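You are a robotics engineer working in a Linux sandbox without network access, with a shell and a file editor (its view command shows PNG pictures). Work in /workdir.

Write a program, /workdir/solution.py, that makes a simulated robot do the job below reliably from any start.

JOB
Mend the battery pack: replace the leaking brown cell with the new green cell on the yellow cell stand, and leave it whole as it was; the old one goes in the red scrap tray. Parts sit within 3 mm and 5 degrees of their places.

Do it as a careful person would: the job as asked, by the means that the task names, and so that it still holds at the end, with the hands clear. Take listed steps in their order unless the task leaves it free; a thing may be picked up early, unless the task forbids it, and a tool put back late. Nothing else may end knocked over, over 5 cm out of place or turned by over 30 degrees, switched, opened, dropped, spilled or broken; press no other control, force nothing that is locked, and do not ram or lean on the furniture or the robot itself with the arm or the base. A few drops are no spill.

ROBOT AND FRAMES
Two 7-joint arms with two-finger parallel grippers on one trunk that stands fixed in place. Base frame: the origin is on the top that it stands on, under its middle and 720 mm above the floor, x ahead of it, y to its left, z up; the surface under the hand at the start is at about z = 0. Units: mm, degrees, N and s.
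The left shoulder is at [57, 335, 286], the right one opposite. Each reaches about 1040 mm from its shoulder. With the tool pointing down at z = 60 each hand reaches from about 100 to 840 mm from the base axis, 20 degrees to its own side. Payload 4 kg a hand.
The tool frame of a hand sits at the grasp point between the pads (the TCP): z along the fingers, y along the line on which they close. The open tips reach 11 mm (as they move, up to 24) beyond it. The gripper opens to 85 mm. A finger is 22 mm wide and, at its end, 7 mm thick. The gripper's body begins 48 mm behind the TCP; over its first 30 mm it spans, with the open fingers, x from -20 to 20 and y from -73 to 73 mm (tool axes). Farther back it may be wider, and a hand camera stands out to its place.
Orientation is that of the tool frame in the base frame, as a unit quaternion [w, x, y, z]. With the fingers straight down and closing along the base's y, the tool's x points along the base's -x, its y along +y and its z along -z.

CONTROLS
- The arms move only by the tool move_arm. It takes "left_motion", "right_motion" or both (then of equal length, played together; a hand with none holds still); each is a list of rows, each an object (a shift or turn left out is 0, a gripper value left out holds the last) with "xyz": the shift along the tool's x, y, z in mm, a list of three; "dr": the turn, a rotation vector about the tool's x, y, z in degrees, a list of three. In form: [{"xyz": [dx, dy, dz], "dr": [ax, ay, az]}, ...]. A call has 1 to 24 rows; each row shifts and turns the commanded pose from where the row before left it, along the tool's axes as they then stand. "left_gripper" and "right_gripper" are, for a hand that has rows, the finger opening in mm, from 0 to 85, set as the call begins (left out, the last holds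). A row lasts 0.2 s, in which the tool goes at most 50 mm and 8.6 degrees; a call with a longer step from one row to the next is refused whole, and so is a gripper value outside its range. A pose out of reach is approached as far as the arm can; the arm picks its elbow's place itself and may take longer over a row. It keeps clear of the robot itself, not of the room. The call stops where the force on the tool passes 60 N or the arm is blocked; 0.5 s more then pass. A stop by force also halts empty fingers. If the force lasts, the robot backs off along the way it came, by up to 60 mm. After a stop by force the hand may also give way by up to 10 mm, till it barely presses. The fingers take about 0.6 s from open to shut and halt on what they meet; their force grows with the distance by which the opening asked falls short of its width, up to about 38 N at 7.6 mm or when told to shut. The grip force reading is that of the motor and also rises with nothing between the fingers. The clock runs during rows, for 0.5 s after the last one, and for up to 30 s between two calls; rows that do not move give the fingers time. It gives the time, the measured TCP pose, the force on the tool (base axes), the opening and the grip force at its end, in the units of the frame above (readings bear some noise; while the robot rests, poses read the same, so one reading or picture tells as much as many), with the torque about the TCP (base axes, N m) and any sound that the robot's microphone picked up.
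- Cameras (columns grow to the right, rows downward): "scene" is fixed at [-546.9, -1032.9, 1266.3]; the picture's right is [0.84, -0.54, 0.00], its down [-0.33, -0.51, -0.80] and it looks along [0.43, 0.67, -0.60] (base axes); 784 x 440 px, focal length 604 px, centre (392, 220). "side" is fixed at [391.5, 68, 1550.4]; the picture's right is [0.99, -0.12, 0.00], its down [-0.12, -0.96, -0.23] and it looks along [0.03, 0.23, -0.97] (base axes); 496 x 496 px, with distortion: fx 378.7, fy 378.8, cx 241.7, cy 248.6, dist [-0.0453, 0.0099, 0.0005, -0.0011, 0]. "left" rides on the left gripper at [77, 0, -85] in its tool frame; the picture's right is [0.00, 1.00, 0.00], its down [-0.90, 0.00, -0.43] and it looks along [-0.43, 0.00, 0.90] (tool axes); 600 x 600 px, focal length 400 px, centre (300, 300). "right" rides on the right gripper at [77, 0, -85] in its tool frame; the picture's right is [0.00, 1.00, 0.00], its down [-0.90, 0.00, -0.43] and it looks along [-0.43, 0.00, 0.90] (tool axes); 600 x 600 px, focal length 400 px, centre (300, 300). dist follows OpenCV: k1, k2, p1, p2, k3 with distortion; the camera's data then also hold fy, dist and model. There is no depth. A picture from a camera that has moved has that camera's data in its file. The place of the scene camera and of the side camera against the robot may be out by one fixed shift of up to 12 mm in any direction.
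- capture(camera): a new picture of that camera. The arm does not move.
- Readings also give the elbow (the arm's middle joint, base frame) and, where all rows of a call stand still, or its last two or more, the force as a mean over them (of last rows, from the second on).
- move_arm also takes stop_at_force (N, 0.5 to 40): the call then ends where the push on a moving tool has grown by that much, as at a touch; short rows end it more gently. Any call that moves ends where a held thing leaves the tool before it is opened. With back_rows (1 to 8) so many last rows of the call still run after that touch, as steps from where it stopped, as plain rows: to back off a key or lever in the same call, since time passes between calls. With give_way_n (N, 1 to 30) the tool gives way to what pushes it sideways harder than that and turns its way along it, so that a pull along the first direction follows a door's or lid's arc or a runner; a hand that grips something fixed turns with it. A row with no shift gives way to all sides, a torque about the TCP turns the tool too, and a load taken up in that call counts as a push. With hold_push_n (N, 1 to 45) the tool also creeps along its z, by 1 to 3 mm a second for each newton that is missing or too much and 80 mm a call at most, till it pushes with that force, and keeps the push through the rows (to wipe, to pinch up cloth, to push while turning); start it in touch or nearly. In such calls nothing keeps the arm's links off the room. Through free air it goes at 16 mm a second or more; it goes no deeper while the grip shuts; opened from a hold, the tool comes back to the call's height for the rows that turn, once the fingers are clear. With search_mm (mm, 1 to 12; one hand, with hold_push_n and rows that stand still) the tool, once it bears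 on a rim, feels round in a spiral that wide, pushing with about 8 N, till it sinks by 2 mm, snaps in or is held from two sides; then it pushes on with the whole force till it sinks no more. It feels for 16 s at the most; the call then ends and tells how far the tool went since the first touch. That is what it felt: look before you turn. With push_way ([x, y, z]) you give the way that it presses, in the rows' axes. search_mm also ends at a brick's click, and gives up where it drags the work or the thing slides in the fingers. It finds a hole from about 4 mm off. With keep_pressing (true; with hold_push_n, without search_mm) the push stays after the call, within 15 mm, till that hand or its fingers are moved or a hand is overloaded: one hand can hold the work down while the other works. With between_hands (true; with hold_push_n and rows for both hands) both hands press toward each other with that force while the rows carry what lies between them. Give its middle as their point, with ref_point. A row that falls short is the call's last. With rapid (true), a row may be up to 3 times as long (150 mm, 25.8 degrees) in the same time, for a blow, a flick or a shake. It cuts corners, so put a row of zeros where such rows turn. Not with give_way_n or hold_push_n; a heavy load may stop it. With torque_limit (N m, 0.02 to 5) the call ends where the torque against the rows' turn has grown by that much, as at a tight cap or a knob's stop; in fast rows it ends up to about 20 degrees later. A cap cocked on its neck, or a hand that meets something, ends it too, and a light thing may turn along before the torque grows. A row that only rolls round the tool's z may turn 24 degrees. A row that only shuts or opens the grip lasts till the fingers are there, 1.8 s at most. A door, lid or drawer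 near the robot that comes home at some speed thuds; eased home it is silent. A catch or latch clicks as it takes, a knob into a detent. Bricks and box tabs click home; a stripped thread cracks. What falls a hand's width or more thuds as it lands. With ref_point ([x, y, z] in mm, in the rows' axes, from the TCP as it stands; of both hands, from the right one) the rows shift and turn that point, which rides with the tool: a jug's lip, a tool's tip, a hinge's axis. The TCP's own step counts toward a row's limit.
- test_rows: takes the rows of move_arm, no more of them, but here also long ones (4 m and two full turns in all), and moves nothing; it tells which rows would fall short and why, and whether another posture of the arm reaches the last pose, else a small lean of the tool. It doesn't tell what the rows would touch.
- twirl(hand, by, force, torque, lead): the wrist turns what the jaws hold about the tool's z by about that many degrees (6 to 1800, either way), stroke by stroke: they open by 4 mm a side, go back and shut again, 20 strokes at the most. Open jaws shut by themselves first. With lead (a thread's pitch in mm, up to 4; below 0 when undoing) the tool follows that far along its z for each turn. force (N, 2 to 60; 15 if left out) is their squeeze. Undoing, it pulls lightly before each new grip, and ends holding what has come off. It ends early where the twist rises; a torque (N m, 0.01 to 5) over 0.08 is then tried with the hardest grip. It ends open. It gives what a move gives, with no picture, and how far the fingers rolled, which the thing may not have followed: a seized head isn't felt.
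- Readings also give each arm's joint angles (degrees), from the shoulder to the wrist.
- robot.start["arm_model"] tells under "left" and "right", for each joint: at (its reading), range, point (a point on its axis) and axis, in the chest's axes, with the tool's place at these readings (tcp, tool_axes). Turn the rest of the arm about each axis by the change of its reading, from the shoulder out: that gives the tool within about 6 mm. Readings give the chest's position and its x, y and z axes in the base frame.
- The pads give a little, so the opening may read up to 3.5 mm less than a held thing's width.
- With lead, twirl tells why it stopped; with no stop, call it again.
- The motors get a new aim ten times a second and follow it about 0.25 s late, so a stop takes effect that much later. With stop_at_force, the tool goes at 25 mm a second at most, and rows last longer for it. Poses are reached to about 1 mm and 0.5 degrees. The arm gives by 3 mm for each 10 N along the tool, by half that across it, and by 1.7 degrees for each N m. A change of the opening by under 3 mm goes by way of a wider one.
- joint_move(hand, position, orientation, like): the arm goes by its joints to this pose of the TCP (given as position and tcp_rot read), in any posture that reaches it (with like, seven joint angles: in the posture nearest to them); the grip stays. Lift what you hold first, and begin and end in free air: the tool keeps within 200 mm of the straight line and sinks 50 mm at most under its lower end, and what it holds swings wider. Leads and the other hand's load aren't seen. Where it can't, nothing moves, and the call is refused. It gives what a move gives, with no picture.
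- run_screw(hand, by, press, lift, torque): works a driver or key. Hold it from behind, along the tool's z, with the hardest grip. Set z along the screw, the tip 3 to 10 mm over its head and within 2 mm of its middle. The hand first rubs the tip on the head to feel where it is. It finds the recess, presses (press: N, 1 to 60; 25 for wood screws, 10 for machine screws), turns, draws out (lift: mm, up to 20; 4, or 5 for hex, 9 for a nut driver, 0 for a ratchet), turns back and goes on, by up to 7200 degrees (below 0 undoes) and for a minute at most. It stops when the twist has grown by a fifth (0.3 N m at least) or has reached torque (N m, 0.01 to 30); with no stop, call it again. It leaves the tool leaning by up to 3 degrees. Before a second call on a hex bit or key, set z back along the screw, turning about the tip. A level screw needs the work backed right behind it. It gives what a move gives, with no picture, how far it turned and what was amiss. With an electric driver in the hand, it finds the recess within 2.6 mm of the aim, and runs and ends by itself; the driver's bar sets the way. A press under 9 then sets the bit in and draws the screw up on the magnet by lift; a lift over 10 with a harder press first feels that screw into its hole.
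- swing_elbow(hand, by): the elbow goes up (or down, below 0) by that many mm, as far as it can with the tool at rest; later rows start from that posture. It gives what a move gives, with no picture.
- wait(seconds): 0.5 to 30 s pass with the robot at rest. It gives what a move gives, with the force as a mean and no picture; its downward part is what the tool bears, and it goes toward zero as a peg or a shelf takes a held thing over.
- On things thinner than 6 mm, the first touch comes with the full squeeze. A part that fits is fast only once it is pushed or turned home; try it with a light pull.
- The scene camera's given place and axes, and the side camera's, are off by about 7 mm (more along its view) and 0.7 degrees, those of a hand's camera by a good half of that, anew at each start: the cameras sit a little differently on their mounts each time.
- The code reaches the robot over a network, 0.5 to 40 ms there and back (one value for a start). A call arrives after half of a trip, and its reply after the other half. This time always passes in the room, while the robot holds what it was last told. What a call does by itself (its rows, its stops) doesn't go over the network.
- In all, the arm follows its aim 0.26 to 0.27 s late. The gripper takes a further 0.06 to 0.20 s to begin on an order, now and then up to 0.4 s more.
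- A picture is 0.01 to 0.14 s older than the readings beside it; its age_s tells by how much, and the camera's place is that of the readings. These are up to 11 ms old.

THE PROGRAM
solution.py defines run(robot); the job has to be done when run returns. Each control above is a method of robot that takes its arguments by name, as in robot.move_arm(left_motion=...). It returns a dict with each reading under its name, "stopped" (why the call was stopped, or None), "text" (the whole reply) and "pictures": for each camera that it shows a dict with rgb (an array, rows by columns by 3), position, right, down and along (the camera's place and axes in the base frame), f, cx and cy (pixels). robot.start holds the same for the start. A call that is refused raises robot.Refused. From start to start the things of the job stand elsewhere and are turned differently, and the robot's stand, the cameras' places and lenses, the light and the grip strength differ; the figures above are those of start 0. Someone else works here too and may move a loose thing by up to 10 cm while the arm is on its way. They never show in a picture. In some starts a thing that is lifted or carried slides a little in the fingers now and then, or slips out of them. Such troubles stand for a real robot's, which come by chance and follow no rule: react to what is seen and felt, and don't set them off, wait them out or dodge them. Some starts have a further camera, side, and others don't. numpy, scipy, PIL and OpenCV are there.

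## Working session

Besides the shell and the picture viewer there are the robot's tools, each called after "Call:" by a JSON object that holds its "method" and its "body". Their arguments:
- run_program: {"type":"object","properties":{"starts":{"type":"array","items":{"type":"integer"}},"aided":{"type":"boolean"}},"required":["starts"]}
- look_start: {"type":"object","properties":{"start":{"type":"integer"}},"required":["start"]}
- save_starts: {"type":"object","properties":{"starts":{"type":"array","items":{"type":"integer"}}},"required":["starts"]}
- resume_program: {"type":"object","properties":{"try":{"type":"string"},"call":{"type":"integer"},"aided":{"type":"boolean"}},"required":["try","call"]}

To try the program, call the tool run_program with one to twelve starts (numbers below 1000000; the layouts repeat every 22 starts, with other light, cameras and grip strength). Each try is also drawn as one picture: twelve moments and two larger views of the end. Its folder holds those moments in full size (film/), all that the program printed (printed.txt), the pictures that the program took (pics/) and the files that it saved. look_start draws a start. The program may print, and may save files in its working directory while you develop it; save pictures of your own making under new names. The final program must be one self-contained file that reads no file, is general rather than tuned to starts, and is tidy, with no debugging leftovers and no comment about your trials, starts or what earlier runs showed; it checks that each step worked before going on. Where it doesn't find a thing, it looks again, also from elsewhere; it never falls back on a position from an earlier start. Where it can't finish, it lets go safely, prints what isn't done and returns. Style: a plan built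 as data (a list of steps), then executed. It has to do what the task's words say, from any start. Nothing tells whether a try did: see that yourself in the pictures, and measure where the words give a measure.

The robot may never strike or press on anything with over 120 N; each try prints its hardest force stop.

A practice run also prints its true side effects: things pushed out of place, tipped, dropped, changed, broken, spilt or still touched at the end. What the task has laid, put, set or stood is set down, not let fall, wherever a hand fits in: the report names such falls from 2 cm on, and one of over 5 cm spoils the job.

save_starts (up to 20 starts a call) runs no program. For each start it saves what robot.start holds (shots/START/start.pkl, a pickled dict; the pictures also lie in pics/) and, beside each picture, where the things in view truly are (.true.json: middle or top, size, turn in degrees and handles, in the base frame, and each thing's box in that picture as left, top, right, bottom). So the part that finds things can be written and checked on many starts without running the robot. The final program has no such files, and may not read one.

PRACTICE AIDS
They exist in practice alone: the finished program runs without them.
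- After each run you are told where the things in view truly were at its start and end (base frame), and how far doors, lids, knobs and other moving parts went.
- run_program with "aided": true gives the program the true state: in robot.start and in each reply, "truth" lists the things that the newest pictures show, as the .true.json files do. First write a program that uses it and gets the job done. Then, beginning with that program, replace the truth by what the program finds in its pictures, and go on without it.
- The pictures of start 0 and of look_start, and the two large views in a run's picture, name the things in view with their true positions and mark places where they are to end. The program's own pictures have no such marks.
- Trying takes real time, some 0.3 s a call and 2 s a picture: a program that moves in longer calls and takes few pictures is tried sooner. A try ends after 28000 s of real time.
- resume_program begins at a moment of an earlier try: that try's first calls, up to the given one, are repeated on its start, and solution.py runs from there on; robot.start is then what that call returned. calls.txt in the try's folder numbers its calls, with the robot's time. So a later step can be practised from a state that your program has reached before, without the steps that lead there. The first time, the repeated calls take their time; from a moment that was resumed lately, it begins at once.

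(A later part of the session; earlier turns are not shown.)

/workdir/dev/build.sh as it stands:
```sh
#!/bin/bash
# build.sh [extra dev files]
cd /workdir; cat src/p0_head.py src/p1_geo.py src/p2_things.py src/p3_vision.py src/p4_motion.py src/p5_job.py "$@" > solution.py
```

```bash
cd /workdir; sed -n 431,850p src/p5*
```

```text
# ---------------------------------------------------------------- the job

NUDGES = [(0, 0, 0), (0, 0, 0), (1.7, 0, 0), (-1.7, 0, 0), (0, 1.7, 0), (0, -1.7, 0)]    # in the frame of the pack


class Job(Bench):
    """The steps. Each goes by the state that it finds, so it can be tried again after any trouble."""

    def prospect(self, thing, hold, width, places):
        """How well the thing, held so, goes to the best of the places; without places, into the left hand."""
        if places is None:
            return -min((cost for _, cost in takeovers(thing, hold, width)), default=np.inf)
        return max(self.right.options(places.paths(hold), places.costs, opening(width))[0], default=-np.inf)

    def plan_grasp(self, thing, places, rise):
        """The grasp with the best prospect, as a tool pose, a width and a posture above it."""
        pose, best = self.pose_of(thing), (-np.inf, None)
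        for grasp in grasps(thing, pose):
            score, number, posture = self.right.best(descents(grasp.tools, rise), grasp.cost, opening(grasp.width))
            if score + (60 - np.min(places.costs) if places else 0) > best[0]:
                tool = grasp.tools[number]
                score += self.prospect(thing, held_as(thing, inv(tool) @ pose), grasp.width, places)
                best = max(best, (score, tool, grasp.width, posture), key=lambda item: item[0])
        if best[1] is None:
            raise NoGrasp(f'no grasp takes the {thing.name} to its place')
        return best[1:]

    def take(self, thing, places):
        """Grasps the thing so that it can go to one of the places. Tells how far it has to be lifted to be clear."""
        hand = self.right
        for _ in range(4):
            believed = self.pose_of(thing)
            rise = max(HOVER, OVER_PACK - thing.bottom(believed)) if self.on_pack(thing) else HOVER
            tool, width, posture = self.plan_grasp(thing, places, rise)
            hand.fingers(opening(width))
            hand.travel(posture)
            self.refind(self.pack if thing.fitted else thing, hand.look())
            pose = self.pose_of(thing)
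            if thing.is_cell and not thing.fitted and stands(inv(believed) @ pose):
                pose = pose @ turn(z=-yaw_of(inv(believed) @ pose))
            tool = pose @ inv(believed) @ tool
            if max(apart(hand.pose, above(tool, rise))) < 8:
                hand.line(above(tool, rise))
                hand.grasp(thing, pose, tool, width)
                return rise
        raise Trouble(f'the {thing.name} does not stay in its place')

    def pick(self, thing, places):
        rise = self.take(thing, places)
        self.set_fitted(thing, False)
        self.right.lift(rise)

    def hand_over(self):
        """The left hand takes the right one's load by its top. The two lean alike, each to its own side."""
        left, right, thing = self.left, self.right, self.right.load
        gap, meetings = opening(thing.width), []
        for tool, cost in takeovers(thing, right.hold, right.width):
            between = frame_at(tool[:3, 3] / 2, (0, 0, 1) - tool[:3, 2], (0, 0, -1) - tool[:3, 2])
            for point, yaw in itertools.product(MEETING_POINTS, (-30, 0, 30)):
                pose = shift(*point) @ turn(z=yaw) @ inv(between)
                meetings.append((pose, [pose @ tool @ shift(z=-HOVER), pose @ tool], cost + 4 * exposure(point)))
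        if not meetings:
            raise Trouble(f'the left hand cannot get at the {thing.name}')
        offers, paths, costs = (np.array(column) for column in zip(*meetings))
        offers = np.stack([offers, offers @ shift(z=-HOVER)], 1)
        self.rest(left)
        left.fingers(gap)
        number = right.approach(offers, costs - left.ease(paths, gap), opening(right.width), 'the left hand')
        path = right.pose @ inv(offers[number, 0]) @ paths[number]
        if right.has_slid():
            raise Trouble(f'the {thing.name} has slid in the fingers')
        left.approach(path[None], 0, gap, f'the {thing.name}')
        left.grasp(thing, right.pose @ right.hold, path[1], thing.width)
        right.release()
        right.line(right.aim @ shift(z=-HOVER), 4)

    def put(self, hand, places, container=None):
        """Sets the load down at the best of the places, which may be in a container."""
        thing = hand.load
        goal = places.poses[hand.approach(places.paths(hand.hold), places.costs, opening(hand.width), 'a free place')]
        view = hand.look()
        if container:
            believed = container.pose
            self.refind(container, view)
            if max(apart(believed, container.pose)) > 6:
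                raise Trouble(f'the {container.name} has been moved')
            goal = container.pose @ inv(believed) @ goal
        down = goal @ inv(hand.hold)
        hand.line(above(down, HOVER))
        if not hand.feel(above(down, 10), 4) and not hand.feel(above(down, -22), 1.5):
            raise Trouble(f'the {thing.name} did not touch down')
        if hand.pose[2, 3] > down[2, 3] + 6:
            raise Trouble(f'the {thing.name} touched something too early')
        hand.release()
        thing.pose = goal
        hand.line(above(hand.aim, HOVER))

    def set_down(self, hand):
        """Sets the load down on a free place; the left hand does that if the right one holds it the wrong way up."""
        places = self.free_places(hand.load, hand.pose)
        if hand is self.right and self.prospect(hand.load, hand.hold, hand.width, places) == -np.inf:
            self.hand_over()
            hand = self.left
        with contextlib.suppress(NoWay):
            self.rest(hand.other)
        self.put(hand, places)
        self.rest(self.left)

    def push_clear(self, thing):
        """Pushes a part that the fingers cannot get at into the open, and finds it again."""
        paths, costs = pushes(thing, self.surroundings(thing) + TRUNK)
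        if not len(paths):
            raise Trouble(f'the {thing.name} is hemmed in')
        self.pushed = thing
        ease = {hand: hand.ease(paths, 0) - costs for hand in (self.right, self.left)}
        self.pushed = None
        hand = max(ease, key=lambda hand: ease[hand].max())
        self.rest(hand.other)
        hand.fingers(0)
        _, start, *_, end, _ = paths[hand.approach(paths[:, :2], -ease[hand], 0, f'the {thing.name}')]
        if hand.feel(start, 4, 5):
            raise Trouble(f'the fingers met something on their way to the {thing.name}')
        hand.feel(end, 4, 6)
        thing.pose, thing.last_pose = None, hand.pose @ inv(start) @ thing.pose
        self.recover()

    def move_to_free_place(self, thing):
        pose = self.pose_of(thing)
        try:
            self.pick(thing, self.free_places(thing, pose) if stands(pose) or thing.is_cell else None)
        except NoGrasp:
            if thing.fitted:
                raise
            self.push_clear(thing)
        else:
            self.set_down(self.right)

    def fetch(self, thing, places):
        """Picks the thing up for one of the places. If no grasp will do that, it is moved for the next try."""
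        try:
            self.pick(thing, places)
        except NoGrasp:
            if not thing.fitted:
                self.move_to_free_place(thing)
            raise

    def set_upright(self, thing):
        for _ in range(5):
            self.inspect(thing.name)
            if stands(self.pose_of(thing)):
                return
            self.move_to_free_place(thing)
        raise Trouble(f'the {thing.name} does not stand')

    def on_pack(self, thing):
        points = place(inv(self.pack.pose) @ self.pose_of(thing), thing.points(10))
        return (np.abs(points[:, :2]) < (75, 35)).all(1).any()

    def in_tray(self, cell):
        middle = place(inv(self.things['tray'].pose) @ cell.pose, [(0, 0, CELL_LENGTH / 2)])[0]
        return abs(middle[0]) < 50 and abs(middle[1]) < 35

    def plan_opening(self):
        """Which hand pulls the cover and which holds the nose down, each with its pose and posture."""
        cover = self.things['cover']
        ways = grasps(cover, self.pose_of(cover))
        pulls, pull_costs = np.array([grasp.tools[0] for grasp in ways]), np.array([grasp.cost for grasp in ways])
        presses, press_costs = nose_presses(self.pack)
        rise, gap = OVER_PACK - cover.seat[2, 3], opening(cover.width)
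        lifted = box(self.pose_of(cover), (-73, -21, 0), (73, 21, 63 + rise))
        best = (-np.inf, None, None)
        for puller, holder, crossing in ((self.left, self.right, 0), (self.right, self.left, 25)):
            pulling = puller.options(descents(pulls, rise), pull_costs + crossing, gap, alone=True)
            scores, numbers, postures = holder.options(descents(above(presses, 8), 20), press_costs, 0, alone=True)
            if not len(scores):
                continue
            low = holder.arm.follow(postures, presses[numbers])[0]
            centres, radii = holder.arm.spheres(np.vstack([postures, low]), 0)
            centres = np.hstack(np.split(centres, 2))
            radii = np.tile(radii, 2)
            cover_room = (lifted(centres) - radii).min(1)
            scores = np.where(cover_room > 3, scores + 2 * cover_room.clip(0, 12), -np.inf)
            kept = np.argsort(-scores)[:300]
            for score, number, posture in zip(*pulling):
                if score + scores.max() + 37 <= best[0]:
                    break
                q = puller.arm.follow([posture] * 2, descents(pulls[[number]], rise)[0])[0]
                spheres, sizes = puller.arm.spheres(q, gap)
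                solid = balls(spheres.reshape(-1, 3), np.tile(sizes + sizes.clip(0, 50) / 5, 2))
                room = (solid(centres[kept]) - radii).min(1)
                totals = np.where(room > 5, score + scores[kept] + 1.5 * room.clip(0, 25), -np.inf)
                if totals.max() > best[0]:
                    choice = kept[totals.argmax()]
                    best = (totals.max(), (puller, pulls[number], posture),
                            (holder, presses[numbers[choice]], postures[choice]))
        if best[1] is None:
            raise Trouble('the hands cannot both get at the pack')
        return best[1:]

    def pull_cover(self):
        cover = self.things['cover']
        self.rest(self.left)
        self.refind(self.pack, self.close_up(self.pack))
        (puller, pull, pull_posture), (holder, press, press_posture) = self.plan_opening()
        puller.fingers(opening(cover.width))
        holder.fingers(0)
        postures = {puller: pull_posture, holder: press_posture}
        try:
            for hand in (self.right, self.left):
                hand.travel(postures[hand])
        except NoWay:
            self.rest(self.right)
            for hand in (self.left, self.right):
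                hand.travel(postures[hand])
        self.check_pack(puller)
        puller.grasp(cover, self.pose_of(cover), pull, cover.width)
        if not holder.feel(above(press, -8), 2, 5) or holder.pose[2, 3] > press[2, 3] + 5:
            raise Trouble('the holding hand missed the nose')
        holder.rows([{'xyz': [0, 0, 0]}] * 3, hold_push_n=15, push_way=(-holder.pose[2, :3]).tolist(), keep_pressing=True)
        if puller.feel(above(pull, 12), 1, 30) or puller.weight() > 2.5:
            puller.straight(pull, 1)
            raise Trouble('the cover does not come off')
        self.set_fitted(cover, False)
        puller.lift(OVER_PACK - cover.bottom(puller.aim @ puller.hold))
        holder.back_off(holder.pose[2, 3] + 35)

    def lower_into_seat(self, thing, seat):
        """Feels the load down to this pose. Where it catches, it is tried again a little to the side.

        The cover catches with an end wall on the board, and so has to go towards the end that bears.
        """
        hand, lift, along = self.right, 0, 0
        force, slack = (7, 18) if thing.is_cell else (TOUCH, 5)

        def height():
            return (hand.pose @ hand.hold - seat)[2, 3]

        for nudge in NUDGES:
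            goal = shift(*self.pack.pose[:3, :3] @ ((along, 0, 0) if along else nudge)) @ seat @ inv(hand.hold)
            hand.line(above(goal, height() + lift), 2)
            if not hand.feel(above(goal, -6), 2, force):
                break
            if 'snap' in hand.reply['text'] or height() < slack:
                return
            slid = not thing.is_cell and hand.has_slid()
            if height() < slack:
                return
            if slid:
                raise Trouble(f'the {thing.name} has slid in the fingers')
            if thing.name == 'cover':
                end, middle = place(inv(self.pack.pose), [hand.bearing(), (hand.pose @ hand.hold)[:3, 3]])[:, 0]
                along = middle + end / 55
            lift = 5
        raise Trouble(f'the {thing.name} does not find its seat')

    # ---- the steps of the plan

    def get_ready(self):
        for hand in (self.left, self.right):
            hand.fingers(85)
            hand.line(above(hand.aim, max(0, 380 - hand.aim[2, 3])), 25)

    def set_aside(self, name):
        thing = self.things[name]
        if name == 'cover' and thing.fitted:
            self.pull_cover()
        if self.holder_of(thing):
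            self.set_down(self.holder_of(thing))
        elif self.on_pack(thing):
            self.move_to_free_place(thing)

    def scrap_old_cell(self):
        cell, tray = self.things['old cell'], self.things['tray']
        if not self.right.load and (cell.fitted or not self.in_tray(cell)):
            self.fetch(cell, tray_places(tray))
        if self.right.load:
            self.put(self.right, tray_places(tray), tray)
        view = self.close_up(tray)
        self.refind(tray, view)
        if view.share_of('brown', place(tray.pose, lattice((-48, -33, 12), (48, 33, 12), 2))) < 0.03:
            cell.pose = None
            raise Trouble('the old cell is not in the tray')

    def fit_in(self, name):
        thing, pack, hand = self.things[name], self.pack, self.right
        holder = self.holder_of(thing)

        def best_side():
            return hand.best(seat_places(pack, thing).paths(hand.hold), 0, opening(hand.width))[1]

        if holder and (holder is not hand or best_side() is None or not stands(hand.pose @ hand.hold)):
            self.set_down(holder)
        if not hand.load and not thing.fitted:
            self.set_upright(thing)
        if thing.fitted:
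            return
        if not hand.load:
            self.fetch(thing, seat_places(pack, thing))
        side = best_side()
        if side is None:
            raise Trouble(f'the {name} cannot be brought to its seat')
        hover = seat_places(pack, thing).paths(hand.hold)[side, 0]
        offsets = np.array(list(itertools.product((-30, 0, 30, 60), (-90, -70, -50, 50, 70, 90), (10, 40))))
        poses = np.array([shift(*(turn(z=yaw_of(hover))[:3, :3] @ offset)) @ hover for offset in offsets])
        self.refind(pack, hand.look_at(place(pack.pose, pack.points(15)), poses, norm(offsets, axis=1) / 8))
        places = seat_places(pack, thing)
        hand.approach(places.paths(hand.hold)[[side]], 0, opening(hand.width), f'the seat of the {name}')
        self.lower_into_seat(thing, places.poses[side])
        hand.release()
        hand.line(above(hand.aim, HOVER))
        view = self.close_up(pack, 210)
        self.set_fitted(thing, True)
        self.sight(pack, view)
        self.set_fitted(thing, False)
        self.sight(thing, view)
        if not thing.fitted:
            raise Trouble(f'the {name} is not in its seat')

    def secure_cover(self):
        """Presses the cover home; a light pull must then bring the weight of the whole pack."""
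        cover, hand = self.things['cover'], self.right
        if not cover.fitted:
            self.fit_in('cover')
        rise = self.take(cover, seat_places(self.pack, cover))
        hand.feel(above(hand.aim, -8), 1, 10)
        pressed = hand.aim
        hand.line(above(pressed, 5), 1)
        if hand.weight() < 2:
            self.set_fitted(cover, False)
            hand.lift(rise)
            raise Trouble('the cover has not caught')
        hand.feel(above(pressed, -2), 1)
        hand.release()
        hand.line(above(pressed, rise))

    def withdraw(self):
        self.rest(self.left)
        self.rest(self.right)

    # ---- after trouble

    def recover(self):
        """Frees the hands, sees whether the pack has been pushed, and finds what has been lost."""
        for hand in (self.left, self.right):
            hand.shunned += [hand.goal] * (hand.goal is not None)
            if hand.load and hand.load.fitted:
                hand.release()
        for hand in (self.left, self.right, self.left):
            hand.back_off(200)
        if not self.left.load:
            self.rest(self.left)
        if not self.right.load and self.pack.pose is not None:
            self.sight(self.pack, self.overview(*self.pack.pose[:2, 3], yaw_of(self.right.pose), 300))
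        if self.lost():
            self.survey(1)

    def let_go(self):
        """Sets down what is still held, and takes the hands away."""
        for hand in (self.left, self.right):
            if hand.load:
                try:
                    self.put(hand, self.free_places(hand.load, hand.pose))
                except Trouble:
                    hand.straight(above(hand.aim, -hand.aim[2, 3]), 4, stop_at_force=TOUCH)
                    hand.release()
            hand.back_off(200)
        self.withdraw()


PLAN = [
    ('raise the hands', Job.get_ready),
    ('find the things on the bench', Job.survey),
    ('calibrate the hand camera', Job.calibrate),
    ('look at the new cell', Job.inspect, 'new cell'),
    ('take the cover off', Job.set_aside, 'cover'),
    ('take the contact board off', Job.set_aside, 'board'),
    ('find the leaking cell', Job.spot_old_cell),
    ('put the leaking cell in the scrap tray', Job.scrap_old_cell),
    ('fit the new cell', Job.fit_in, 'new cell'),
    ('see that the pack holds five green cells', Job.check_cells),
    ('fit the contact board', Job.fit_in, 'board'),
    ('fit the cover', Job.fit_in, 'cover'),
    ('press the cover home and try it', Job.secure_cover),
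    ('take the hands away', Job.withdraw),
]
TRIES = 8


def attempt(job, title, step, *arguments):
    """Does one step, again and again if need be. Tells whether it worked."""
    job.left.shunned, job.right.shunned = [], []
    for tried in range(TRIES):
        try:
            if tried:
                job.recover()
            step(job, *arguments)
            return True
        except Trouble as trouble:
            print(f'{title}: {trouble}')
    return False


def run(robot):
    job = Job(robot)
    for number, step in enumerate(PLAN):
        if not attempt(job, *step):
            try:
                job.let_go()
            except Trouble as trouble:
                print(f'let go: {trouble}')
            print('Not done: ' + '; '.join(title for title, *_ in PLAN[number:]))
            return
    print('The pack is mended.')
```

```bash
cd /workdir; dev/build.sh; python -c "import solution"; cat dev/dbg.py; cat dev/mc.py; cat dev/mc2.py; cat dev/ed.py
```

```text
# ======== development only
import pickle, builtins
np.set_printoptions(precision=1, suppress=True, linewidth=200)
_LOG = open('log.txt', 'w')
def print(*a):
    builtins.print(*a, file=_LOG, flush=True)
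    if not str(a[0]).startswith((' ', '==')): builtins.print(*a)
_N = {'pack': 'battery pack case', 'cover': 'pack cover', 'board': 'blue contact board', 'tray': 'red scrap tray',
      'stand': 'yellow cell stand', 'leaflet': 'leaflet', 'new cell': 'green cell', 'old cell': 'brown'}
_C = {'pack': (17.5, 0, 39), 'cover': (0, 0, 31), 'board': (0, 0, 7), 'tray': (0, 0, 3), 'stand': (0, 0, 10),
      'leaflet': (24, 0, 162.5), 'new cell': (0, 0, 32.5), 'old cell': (0, 0, 32.5)}
_S = dict(n=0, truth=None, t=0, calls=0)
def _ps(T): return np.r_[T[:3, 3], turn_of(T)]
def _err(thing, pose):
    c = place(pose, [_C[thing.name]])[0]; tilt = np.degrees(np.arccos(np.clip(pose[2, 2], -1, 1)))
    ts = [t for t in _S['truth'] or [] if _N[thing.name] in t['name'] and ('centre' in t or 'top' in t)]
    if not ts: return f'{c} yaw {yaw_of(pose):.1f} tilt {tilt:.1f}'
    t = min(ts, key=lambda t: norm(np.array(t.get('centre', t.get('top'))) - c))
    return f"{c} err {c - t.get('centre', t.get('top'))} yaw {yaw_of(pose):.1f}/{t.get('yaw')} tilt {tilt:.1f}/{t.get('tilt')}"
class _Spy:
    def __init__(s, robot): s.robot = robot
    def __getattr__(s, k): return getattr(s.robot, k)
    def capture(s, camera):
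        r = s.robot.capture(camera=camera); _S['truth'] = r.get('truth'); _S['n'] += 1; _S['calls'] += 1; job = _S['job']; h = getattr(job, camera)
        pickle.dump(dict(picture=r['pictures'][camera], tool=h.pose, mount=h.mount, gap=h.gap, truth=r.get('truth'), side=camera, load=h.load and h.load.name, hold=h.hold,
                         calibrated=h.calibrated, poses={k: t.pose for k, t in job.things.items()}, last={k: t.last_pose for k, t in job.things.items()},
                         fitted={k: t.fitted for k, t in job.things.items()}, seat=job.things['old cell'].seat, time=_S['t']), open(f"look_{_S['n']:02d}.pkl", 'wb'))
        return r
_look = Hand.look
def look(self):
    h0 = self.hold; view = _look(self)
    if self.load:
        v = View(dict(self.picture, rgb=view.rgb), self.pose, self.mount, self.gap); m = fit([v], self.load.patches, self.pose @ self.hold, self.pose, IN_FINGERS)
        print(f"  #{_S['n']} held {self.load.name} {m.share:.2f} n{m.count} d", _ps(self.hold @ inv(h0)), _err(self.load, self.pose @ self.hold))
    return view
Hand.look = look
_search = Bench.search
def search(self, thing, view, least=0):
    m = _search(self, thing, view, least)
    print(f"  #{_S['n']} {thing.name}", f'{m.share:.2f} n{m.count} ' + _err(thing, m.pose) if m else 'NOT SEEN'); return m
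Bench.search = search
_hop = Hand.hop
def hop(self, q):
    q0 = self.q; ok = _hop(self, q)
    if not ok: print('   REFUSED', q0, q, self.arm.forward(q[None])[0][0][:3, 3], np.min(self.clearance(np.linspace(q0, q, 10), self.gap, True), 1))
    return ok
Hand.hop = hop
_call = Hand.note
def call(self, reply):
    _S['calls'] += 1
    try: _call(self, reply)
    finally:
        L = self.reply; _S['t'] = L['time']
        extra = [l[:130] for l in L['text'].split('\n') if l.startswith(('heard', 'out of', 'warn')) or 'reach' in l]
        if L['stopped'] or extra:
            print(f"   t{L['time']:.0f} c{_S['calls']} {self.side} {self.pose[:3, 3]} F{self.force} gap {self.gap}", ('touch' if 'as was asked' in L['stopped'] else L['stopped'][:200]) if L['stopped'] else '', *extra)
Hand.note = call
_grasp = Hand.grasp
def grasp(self, thing, *a):
    _grasp(self, thing, *a); print(f'   grasp {self.side} {thing.name} gap {self.gap} tcp {self.pose[:3, 3]} lean {np.degrees(np.arccos(min(1, -self.pose[2, 2]))):.0f} F{self.force}')
Hand.grasp = grasp
_lis = Job.lower_into_seat
def lis(self, thing, seat):
    print(f'   seat {(seat @ inv(self.right.hold))[:3, 3]}'); _lis(self, thing, seat)
Job.lower_into_seat = lis
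_w = Hand.weight
def weight(self):
    w = _w(self); print('   weight', w); return w
Hand.weight = weight
_init = Bench.__init__
def init(self, robot): _S['job'] = self; _init(self, _Spy(robot))
Bench.__init__ = init
def _wrap(title, step):
    def f(job, *a):
        print(f"== {title} t{_S['t']:.0f} c{_S['calls']}"); ms = [h.mount for h in (job.left, job.right)]; step(job, *a)
        for m, h in zip(ms, (job.left, job.right)):
            if h.mount is not m: print('  mount', h.side, _ps(inv(m) @ h.mount).round(2).tolist(), _err(job.pack, job.pack.pose))
    return f
PLAN = [(t, _wrap(t, s), *a) for t, s, *a in PLAN]
exec(open('/workdir/dev/fake.py').read().split("if __name__")[0])
import builtins,copy
def landing(j,t,rng,park):
    others=[box(o.pose,*b) for o in j.things.values() if o.pose is not None and o is not t for b in (o.blocks if o.name!='leaflet' else [((-1,-211,0),(170,211,303))])]+TRUNK[:1]
    while True:
        u=rng.random()
        if t.is_cell: kind,rest='lying',LYING@turn(z=0)
        elif t.name=='cover': kind,rest=('up',UPRIGHT) if u<.45 else ('side',shift(z=20.8)@turn(x=90)@shift(z=-30)) if u<.9 else ('down',t.flip)
        else: kind,rest=('up',UPRIGHT) if u<.55 else ('down',t.flip) if u<.85 else ('side',shift(z=12)@turn(x=108))
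        s=0 if rng.random()<.45 else rng.random()
        c=j.pack.pose[:2,3]*(1-s)+park*s+rng.normal(0,45 if t.is_cell else 30,2)
        yaw=rng.uniform(0,360) if t.is_cell or s>.3 else yaw_of(j.pack.pose)+rng.normal(0,20)+180*rng.integers(2)
        a=rng.uniform(0,2*np.pi); 
        for r in range(0,70,2):
            P=flat(*(c+r*np.array([np.cos(a),np.sin(a)])),yaw)@rest
            if nearest(others,place(P,t.points(6))).min()>0.5: return kind,P
if __name__=='__main__':
  for i in map(int,sys.argv[2:]):
    j=harness(i,upto=6); rng=np.random.default_rng(i); out=[]
    for name in ('cover','board','new cell'):
        t=j.things[name]; home=t.pose.copy()
        if name=='new cell': j.things['old cell'].seat=t.seat=WELLS[3]
        for k in range(int(sys.argv[1])):
            kind,t.pose=landing(j,t,rng,home[:2,3]); t0=time.time()
            try:
                j.plan_grasp(t,seat_places(j.pack,t) if stands(t.pose) else j.free_places(t,t.pose) if t.is_cell else None,HOVER); ok='ok'
            except Trouble as e: ok='NO'
            rel=inv(j.pack.pose)@t.pose; m=place(t.pose,t.points()).mean(0)
            builtins.print('MC',i,name.split()[-1],kind,ok,m[:2],place(inv(j.pack.pose),[m])[0,:2],round(time.time()-t0,1),flush=True)
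        t.pose=home
exec(open('/workdir/dev/mc.py').read().split("if __name__=='__main__':\n  for i in map")[0])
_rec=Job.recover
def rec(s):
    for t in s.lost():
        if t.last_pose is not None: s.P[t.name]=t.last_pose; s.log.append('push>%.0f,%.0f'%tuple(place(t.last_pose,t.points()).mean(0)[:2]))
    _rec(s)
Job.recover=rec
def snap(j):
    objs=[j.left,j.right,*j.things.values(),j.R]; S=[{k:(dict(v) if isinstance(v,dict) and k in('q','gap') else v) for k,v in o.__dict__.items()} for o in objs]; P=dict(j.P)
    def back():
        for o,s in zip(objs,S): o.__dict__.update({k:(dict(v) if isinstance(v,dict) and k in('q','gap') else v) for k,v in s.items()})
        j.P.clear(); j.P.update(P); j.log.clear()
    return back
def trials(i,n,only=None):
    j=harness(i,upto=8); rng=np.random.default_rng(i); steps={st[2]:st for st in PLAN if st[1] is Job.fit_in}
    for name in ('new cell','board','cover'):
        t=j.things[name]; home=t.pose.copy(); back=snap(j)
        for k in range(n):
            kind,pose=landing(j,t,rng,home[:2,3])
            if only and only!=(name.split()[-1],k): continue
            j.log.clear(); t.pose=t.last_pose=j.P[name]=pose; t0=time.time(); t1=j.R.t
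            ok=attempt(j,*steps[name]); m=place(pose,t.points()).mean(0)
            builtins.print('MC',i,name.split()[-1],k,kind,'ok' if ok else 'NO',m[:2],place(inv(j.pack.pose),[m])[0,:2],f'cpu{time.time()-t0:.0f} sim{j.R.t-t1:.0f}',' '.join(x.split(': ')[-1] if x.startswith('!!') else x for x in j.log),flush=True)
            if only: return j
            back()
        attempt(j,*steps[name])
if __name__=='__main__':
  for i in map(int,sys.argv[2:]): trials(i,int(sys.argv[1]))
def sub(f,a,b):
    f='/workdir/'+f; s=open(f).read(); assert s.count(a)==1,(f,a,s.count(a)); open(f,'w').write(s.replace(a,b))
def between(f,a,b,new):
    f='/workdir/'+f; s=open(f).read(); assert s.count(a)==1,(f,a,s.count(a)); i=s.index(a); j=s.index(b,i) if b else len(s); open(f,'w').write(s[:i]+new+s[j:])
P1,P2,P3,P4,P5='src/p1_geo.py','src/p2_things.py','src/p3_vision.py','src/p4_motion.py','src/p5_job.py'
```

Call:
{"method": "run_program", "body": {"starts": [66,70]}}

```text
start 66: the program ran to its end; ended at 317 s after 186 calls; force stops 0; side effects: none; picture: runs/036_start66/film.png
truly, at the start (base frame, mm): battery pack case middle [150.0, 48.0, 39.0], turned -106.0 degrees; green cell middle [248.0, 41.0, 33.0], turned -26.0 degrees; pack cover middle [155.0, 65.0, 61.0], turned -106.0 degrees; red scrap tray top [60.0, -170.0, 3.0], turned -90.0 degrees; leaflet middle [393.0, 160.0, 133.0], turned -93.0 degrees; yellow cell stand middle [180.0, -125.0, 10.0], turned -90.0 degrees
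truly, at the end (base frame, mm): battery pack case middle [152.0, 46.0, 39.0], turned -106.0 degrees; pack cover middle [157.0, 62.0, 61.0], turned -106.0 degrees; leaking brown cell middle [53.0, -187.0, 12.0], turned 142.0 degrees; red scrap tray top [60.0, -170.0, 3.0], turned -90.0 degrees; alcohol bottle cap middle [280.0, -660.0, 117.0], turned 90.0 degrees; parts washing cup middle [320.0, -560.0, 25.0], turned 90.0 degrees; cleaning alcohol bottle middle [280.0, -660.0, 58.0], turned 90.0 degrees; dusting brush middle [148.0, -515.0, 4.0], turned 10.0 degrees; blackened fuse middle [150.0, -400.0, 3.0], turned 100.0 degrees
truly, parts that move: spares drawer slides from 0 (shut) to 280 (open) mm: 0 at the start, 0 to 0 on the way, 0 at the end; tool drawer slides from 0 (shut) to 280 (open) mm: 0 at the start, 0 to 0 on the way, 0 at the end
The pack is mended.

start 70: the program ran to its end; ended at 407 s after 204 calls; force stops 0; side effects: none; picture: runs/036_start70/film.png
truly, at the start (base frame, mm): battery pack case middle [116.0, 212.0, 39.0], turned -15.0 degrees; green cell middle [124.0, -107.0, 33.0], turned -178.0 degrees; pack cover middle [99.0, 217.0, 61.0], turned -15.0 degrees; red scrap tray top [129.0, 7.0, 3.0], turned 95.0 degrees; leaflet middle [383.0, 181.0, 133.0], turned -84.0 degrees; yellow cell stand middle [180.0, -125.0, 10.0], turned -90.0 degrees; red scrap tray middle [129.0, 7.0, 12.0], turned 95.0 degrees; soldering station switch middle [764.0, 669.0, 47.0], slid to 0.0 (shut 0.0, open 8.0)
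truly, at the end (base frame, mm): battery pack case middle [118.0, 213.0, 39.0], turned -16.0 degrees; green cell middle [123.0, 211.0, 37.0], turned 143.0 degrees; pack cover middle [101.0, 217.0, 61.0], turned -16.0 degrees; leaking brown cell middle [126.0, -11.0, 12.0], turned -15.0 degrees; red scrap tray top [129.0, 7.0, 3.0], turned 95.0 degrees; parts washing cup middle [320.0, -560.0, 25.0], turned 90.0 degrees; dusting brush middle [148.0, -515.0, 4.0], turned 10.0 degrees; blackened fuse middle [150.0, -400.0, 3.0], turned 100.0 degrees
truly, parts that move: soldering station switch slides from 0 (shut) to 8 (open) mm: 0 at the start, 0 to 0 on the way, 0 at the end; spares drawer slides from 0 (shut) to 280 (open) mm: 0 at the start, 0 to 0 on the way, 0 at the end; tool drawer slides from 0 (shut) to 280 (open) mm: 0 at the start, 0 to 0 on the way, 0 at the end
The pack is mended.
```

View /workdir/runs/036_start70/film.png

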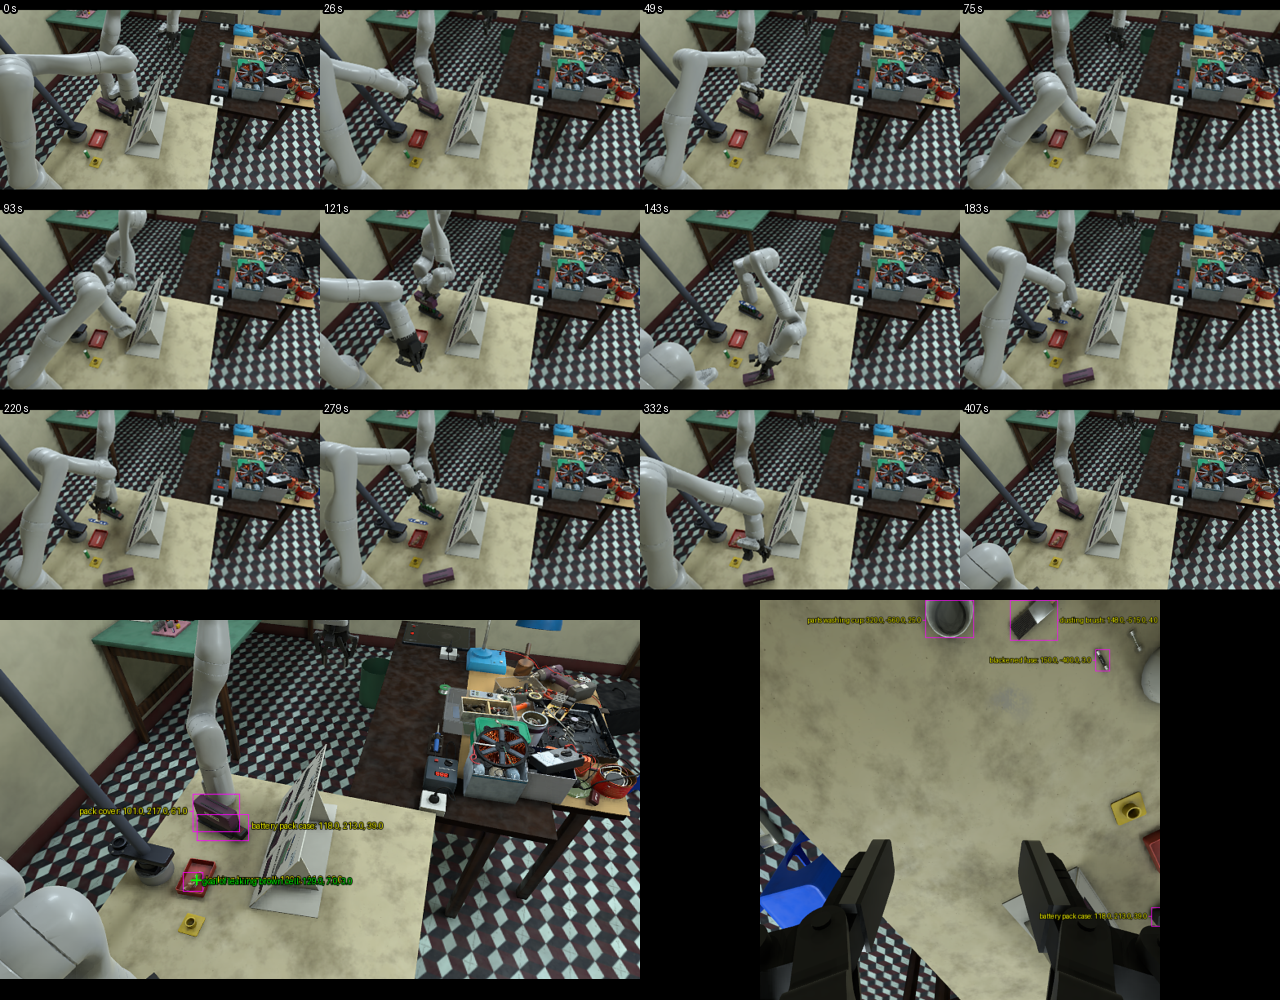

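```bash
cd /workdir; cat dev/fake.py; cat dev/mcplot.py; cat dev/mkdrop.py; cat dev/w.py
```

```text
import os
os.environ['OMP_NUM_THREADS']='1'; os.environ['OPENBLAS_NUM_THREADS']='1'
import pickle,json,glob,sys,time
exec(''.join(open(f'/workdir/src/{f}').read() for f in sorted(os.listdir('/workdir/src')) if f.endswith('.py')))
np.set_printoptions(precision=0,suppress=True,linewidth=200)
FLIP=int(os.environ.get('FLIP',0))
def layout(i):
    T={}
    for f in glob.glob(f'/workdir/shots/{i}/pics/*.true.json'):
        for t in json.load(open(f))['things']: T[t['name']]=t
    c=lambda n:(T[n].get('centre') or T[n]['top'])[:2]
    P={'pack':flat(*c('pack cover'),T['battery pack case']['yaw']),'tray':flat(*c('red scrap tray'),T['red scrap tray']['yaw'])}
    P['stand']=flat(*c('yellow cell stand'),T['yellow cell stand']['yaw']) if 'yellow cell stand' in T else flat(180,-125,0)
    P['leaflet']=flat(*c('leaflet'),T['leaflet']['yaw']+90)@shift(x=-95.5)@turn(y=28.8)
    g=T['green cell']; P['new cell']=flat(*c('green cell'),{2:-63,12:162}.get(i,0)+FLIP)@(LYING if g['tilt']>45 else np.eye(4))
    return P
class Fake:
    class Refused(Exception): pass
    def __init__(s,i):
        s.start=pickle.load(open(f'/workdir/shots/{i}/start.pkl','rb')); s.arm={h:Arm(s.start,h) for h in('left','right')}
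        s.q={h:np.array(s.start[h+'_joint angles']) for h in s.arm}; s.gap=dict(left=85,right=85); s.t=0; s.calls=0; s.pics=0; s.want=None; s.hops=0; s.top=0; s.job=None
    def pose(s,h): return s.arm[h].forward(s.q[h][None])[0][0]
    def reply(s,stopped=None):
        r=dict(stopped=stopped,text='heard: pop snap',time=s.t); s.calls+=1
        for h in s.arm:
            T=s.pose(h); x,y,z,w=Rotation.from_matrix(T[:3,:3]).as_quat()
            r.update({h+'_position':T[:3,3],h+'_tcp_rot':[w,x,y,z],h+'_joint angles':s.q[h],h+'_finger_gap':s.gap[h],h+'_ft_force':[0,0,0]})
        return r
    def joint_move(s,hand,position,orientation,like):
        if s.job and getattr(s.job,hand).load:
            H=getattr(s.job,hand); s.top=max(s.top,place(s.arm[hand].forward(np.linspace(s.q[hand],like,8))[0]@H.hold,H.load.points(1e3))[...,2].min(1).max())
        s.t+=.7+np.abs(np.array(like)-s.q[hand]).max()/20; s.q[hand]=np.array(like); s.hops+=1; return s.reply()
    def move_arm(s,**k):
        h='left' if 'left_motion' in k else 'right'; T=s.pose(h)
        if h+'_gripper' in k: s.gap[h]=k[h+'_gripper'] or s.want or 0
        for r in k[h+'_motion']:
            T=T@shift(*r['xyz'])@turn(*r.get('dr',(0,0,0))); s.q[h]=s.arm[h].follow(s.q[h][None],T[None])[0][0]; s.t+=.2
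        s.t+=.5
        if s.arm[h].room(s.q[h])<0: print('LIMIT',h,s.q[h])
        return s.reply()
def harness(i,verbose=False,upto=None,change=None):
    R=Fake(i); P=layout(i); log=[]
    if change: change(P)
    job=R.job=Job(R); job.P=P; job.log=log; job.R=R; well=WELLS[int(os.environ.get('WELL',3))]
    class FV(Camera):
        def __init__(s,*a):
            super().__init__(*a); s.calibrated=True
            s.maps={'table':~s.paint([place(p,job.things[n].points(30)) for n,p in P.items()]+[drum(55,0,286,x=60)+(0,y,0) for y in(-330,330)]+[lattice((-200,-900,0),(900,-372,0),50)])}
        def share_of(s,colour,pts):
            if sys._getframe(1).f_code.co_name=='scrap_old_cell': return .1
            if sys._getframe(1).f_code.co_name=='inspect': n=sys._getframe(1).f_locals['name']; return float(norm(pts.mean(0)-place(P[n],job.things[n].mark).mean(0))<5)
            if sys._getframe(2).f_code.co_name=='check_cells' or sys._getframe(3).f_code.co_name=='check_cells': return float(colour=='green')
            return float((norm((pts.mean(0)-(P['pack']@well)[:3,3])[:2])<5)==(colour=='brown'))
    def look(s): R.pics+=1; return FV(s.picture,s.pose,s.mount,s.gap)
    Hand.look=look
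    Bench.search=lambda s,thing,view,least=0:Match(P[thing.name].copy(),np.eye(4),1,100)
    globals()['fit']=lambda views,patches,pose,*a,**k:Match(pose,np.eye(4),1,100)
    def feel(s,goal,step=2,force=3.5):
        fn=sys._getframe(1).f_code.co_name
        up=22 if (fn=='put' and step<2) else 8 if (fn=='pull_cover' and force==5) or force==10 else 6 if fn=='lower_into_seat' else 0
        s.line(above(goal,up),step); return up>0
    Hand.feel=feel; Hand.weight=lambda s:5*(sys._getframe(1).f_code.co_name=='secure_cover')
    if not hasattr(Hand,'_grasp'): Hand._grasp=Hand.grasp; Hand._release=Hand.release; Job._po=Job.plan_opening
    def lean(T): return round(np.degrees(np.arccos(np.clip(-T[2,2],-1,1))))
    def grasp(s,t,*a):
        R.want=a[-1]; Hand._grasp(s,t,*a); R.want=None; P.pop(t.name,None); log.append(f"{s.side[0]}^{t.name.split()[0]}:{lean(s.pose)}")
    def release(s):
        t=s.load; Hand._release(s); p=P[t.name]=t.last_pose; log.append(f"v{p[0,3]:.0f},{p[1,3]:.0f}l{lean(s.pose)}t{180-lean(p)}h{R.top:.0f}"); R.top=0
    def po(s):
        a,b=Job._po(s); log.append(f'hold{lean(b[1])}'); return a,b
    Hand.grasp=grasp; Hand.release=release; Job.plan_opening=po
    globals()['print']=lambda *a:log.append('!!'+str(a[0])) if not str(a[0]).startswith(' ') else None
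    import builtins; t0=time.time()
    for st in PLAN[:upto]:
        t=time.time(); tt=R.t
        if not attempt(job,*st): log.append('FAILED'); break
        if verbose: builtins.print(f'{st[0]}: cpu {time.time()-t:.1f} sim {R.t-tt:.0f}')
    builtins.print(i,f'cpu{time.time()-t0:.0f} sim{R.t:.0f} c{R.calls} p{R.pics}',' '.join(log),flush=True); return job
if __name__=='__main__':
    for i in sys.argv[1:]: harness(int(i),len(sys.argv)==2)
exec(open('/workdir/dev/mc2.py').read().split("if __name__=='__main__':\n  for i in map")[0])
from PIL import Image
def plot(j,extra=()):
    im=np.full((600,520,3),255,np.uint8); px=lambda p:np.c_[p[:,0]+100,420-p[:,1]].astype(np.int32)
    col=dict(pack=(0,0,0),cover=(160,0,160),board=(0,0,255),tray=(255,0,0),stand=(200,200,0),leaflet=(150,150,150))
    for n,t in j.things.items():
        if t.pose is not None:
            for b in t.blocks: cv2.polylines(im,[cv2.convexHull(px(place(t.pose,lattice(*b))))],True,col.get(n,(0,160,0)),1)
    for p in (drum(54,0),lattice((-112,-25,0),(72,25,0)),drum(55,0)+j.left.arm.shoulder): cv2.polylines(im,[cv2.convexHull(px(p))],True,(255,120,0),1)
    for a,b in extra: cv2.arrowedLine(im,*map(tuple,px(np.array([a,b])).tolist()),(0,200,200),1,tipLength=.05)
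    return im
if __name__=='__main__':
    TRIES=1; ims=[]
    for a in sys.argv[2:]:
        i,name,k=a.split(','); j=trials(int(i),int(sys.argv[1]),(name,int(k))); t=j.things['new cell' if name=='cell' else name]
        ex=[]
        if t.pose is not None:
            paths,costs=pushes(t,j.surroundings(t)+TRUNK)[:2]; ex=[(p[1,:3,3],p[-2,:3,3]) for p in paths if p[1,2,2]<-.99]
        ims.append(plot(j,ex))
    while len(ims)%4: ims.append(ims[0]*0)
    Image.fromarray(np.vstack([np.hstack(ims[k:k+4]) for k in range(0,len(ims),4)])).save('/workdir/dev/m.png')
# mkdrop.py "{start: [(name, nth carry, hop number (0 = right after the lift), turn about tool x, about tool y, dz), ...]}"
import sys,pickle
cfg=eval(sys.argv[1]); table={}
for s,c in cfg.items():
    st=pickle.load(open(f'/workdir/shots/{s}/start.pkl','rb')); table[tuple(st['left_position'][:2]+st['right_position'][:2])]=c
assert len(table)==len(cfg)
open('/workdir/dev/drop.py','w').write('\n_TABLE = %r\n'%table+'''
_D = dict(cfg=[], carries={}, hops=0)
_init2 = Bench.__init__
def init2(self, robot):
    key = np.r_[robot.start['left_position'][:2], robot.start['right_position'][:2]]
    k = min(_TABLE, key=lambda k: norm(k - key)); _D['cfg'] = list(_TABLE[k]); print('  drops', _D['cfg'], k, key); _init2(self, robot)
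Bench.__init__ = init2
def _maybe(hand):
    if not hand.load: return
    for c in _D['cfg']:
        name, nth, hop, rx, ry, dz = c
        if name == hand.load.name and nth == _D['carries'].get(name) and hop <= _D['hops']:
            _D['cfg'].remove(c); R = hand.robot.robot; s = hand.side
            if dz: R.move_arm(**{s + '_motion': [{'xyz': (hand.pose[2, :3] * dz / 6).tolist()}] * 6})
            n = int(np.hypot(rx, ry) / 6) + 1
            R.move_arm(**{s + '_motion': [{'dr': [rx / n, ry / n, 0]}] * n})
            R.move_arm(**{s + '_motion': [{'xyz': [0, 0, 0]}] * 5, s + '_gripper': 85})
            R.move_arm(**{s + '_motion': [{'dr': [-rx / n, -ry / n, 0]}] * n})
            if dz < 0: R.move_arm(**{s + '_motion': [{'xyz': (-hand.pose[2, :3] * dz / 6).tolist()}] * 6})
            print('  DROPPED', c, (hand.pose @ hand.hold)[:3, 3])
            hand.note(R.move_arm(**{s + '_motion': [{'xyz': [0, 0, 0]}], s + '_gripper': 0}))
_lift2 = Hand.lift
def lift2(self, height):
    _D['carries'][self.load.name] = _D['carries'].get(self.load.name, 0) + 1; _D['hops'] = 0
    _lift2(self, height); _maybe(self)
Hand.lift = lift2
_hop2 = Hand.hop
def hop2(self, q):
    ok = _hop2(self, q)
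    if self.load: _D['hops'] += 1; _maybe(self)
    return ok
Hand.hop = hop2
''')
import os
os.environ['OMP_NUM_THREADS']='1'; os.environ['OPENBLAS_NUM_THREADS']='1'
import pickle,json,glob,sys,time
exec(''.join(open(f'/workdir/src/{f}').read() for f in sorted(os.listdir('/workdir/src')) if f.endswith('.py')))
from PIL import Image
from scipy.optimize import least_squares
np.set_printoptions(precision=1,suppress=True,linewidth=200)
_v=open('/workdir/dev/v.py').read(); exec(_v[_v.index('def overlay'):]); exec(_v[_v.index('NOM='):_v.index('def load')])
def look(run,n,mount=None):
    d=glob.glob(f'/workdir/runs/{run:03d}_*')[0]; p=pickle.load(open(f'{d}/look_{n:02d}.pkl','rb'))
    v=View(p['picture'],p['tool'],p['mount'] if mount is None else mount,p['gap']); v.d=p; return v
def lk(d,n,mount=None):
    p=pickle.load(open(f'/workdir/runs/{d}/look_{n:02d}.pkl','rb'))
    v=View(p['picture'],p['tool'],p['mount'] if mount is None else mount,p['gap']); v.d=p; return v
class NoRobot:
    def __init__(s,i=0): s.start=pickle.load(open(f'/workdir/shots/{i}/start.pkl','rb'))
def state(v):
    j=Job(NoRobot()); d=v.d
    for k,t in list(j.things.items()):
        if k not in d['poses']: del j.things[k]; continue
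        t.fitted=d['fitted'][k]; t.pose=d['poses'][k]; t.last_pose=d['last'][k]
    j.things['old cell'].seat=j.things['new cell'].seat=d['seat']; dress(j.pack,j.things['cover'],j.things['board']); return j
def raw(d,n,gap,mount=None):
    def pic(n):
        f=glob.glob(f'/workdir/runs/{d}/pics/{n:03d}_right.png')[0]; p=json.load(open(f[:-3]+'json')); p['rgb']=np.array(Image.open(f).convert('RGB')); return p
    st=NoRobot(0).start; nominal=Hand(NoRobot(0),'right',None).mount
    p=pic(n); tool=mount_of(p,np.eye(4))@inv(nominal)
    return View(p,tool,nominal if mount is None else nominal@mount,gap)
```

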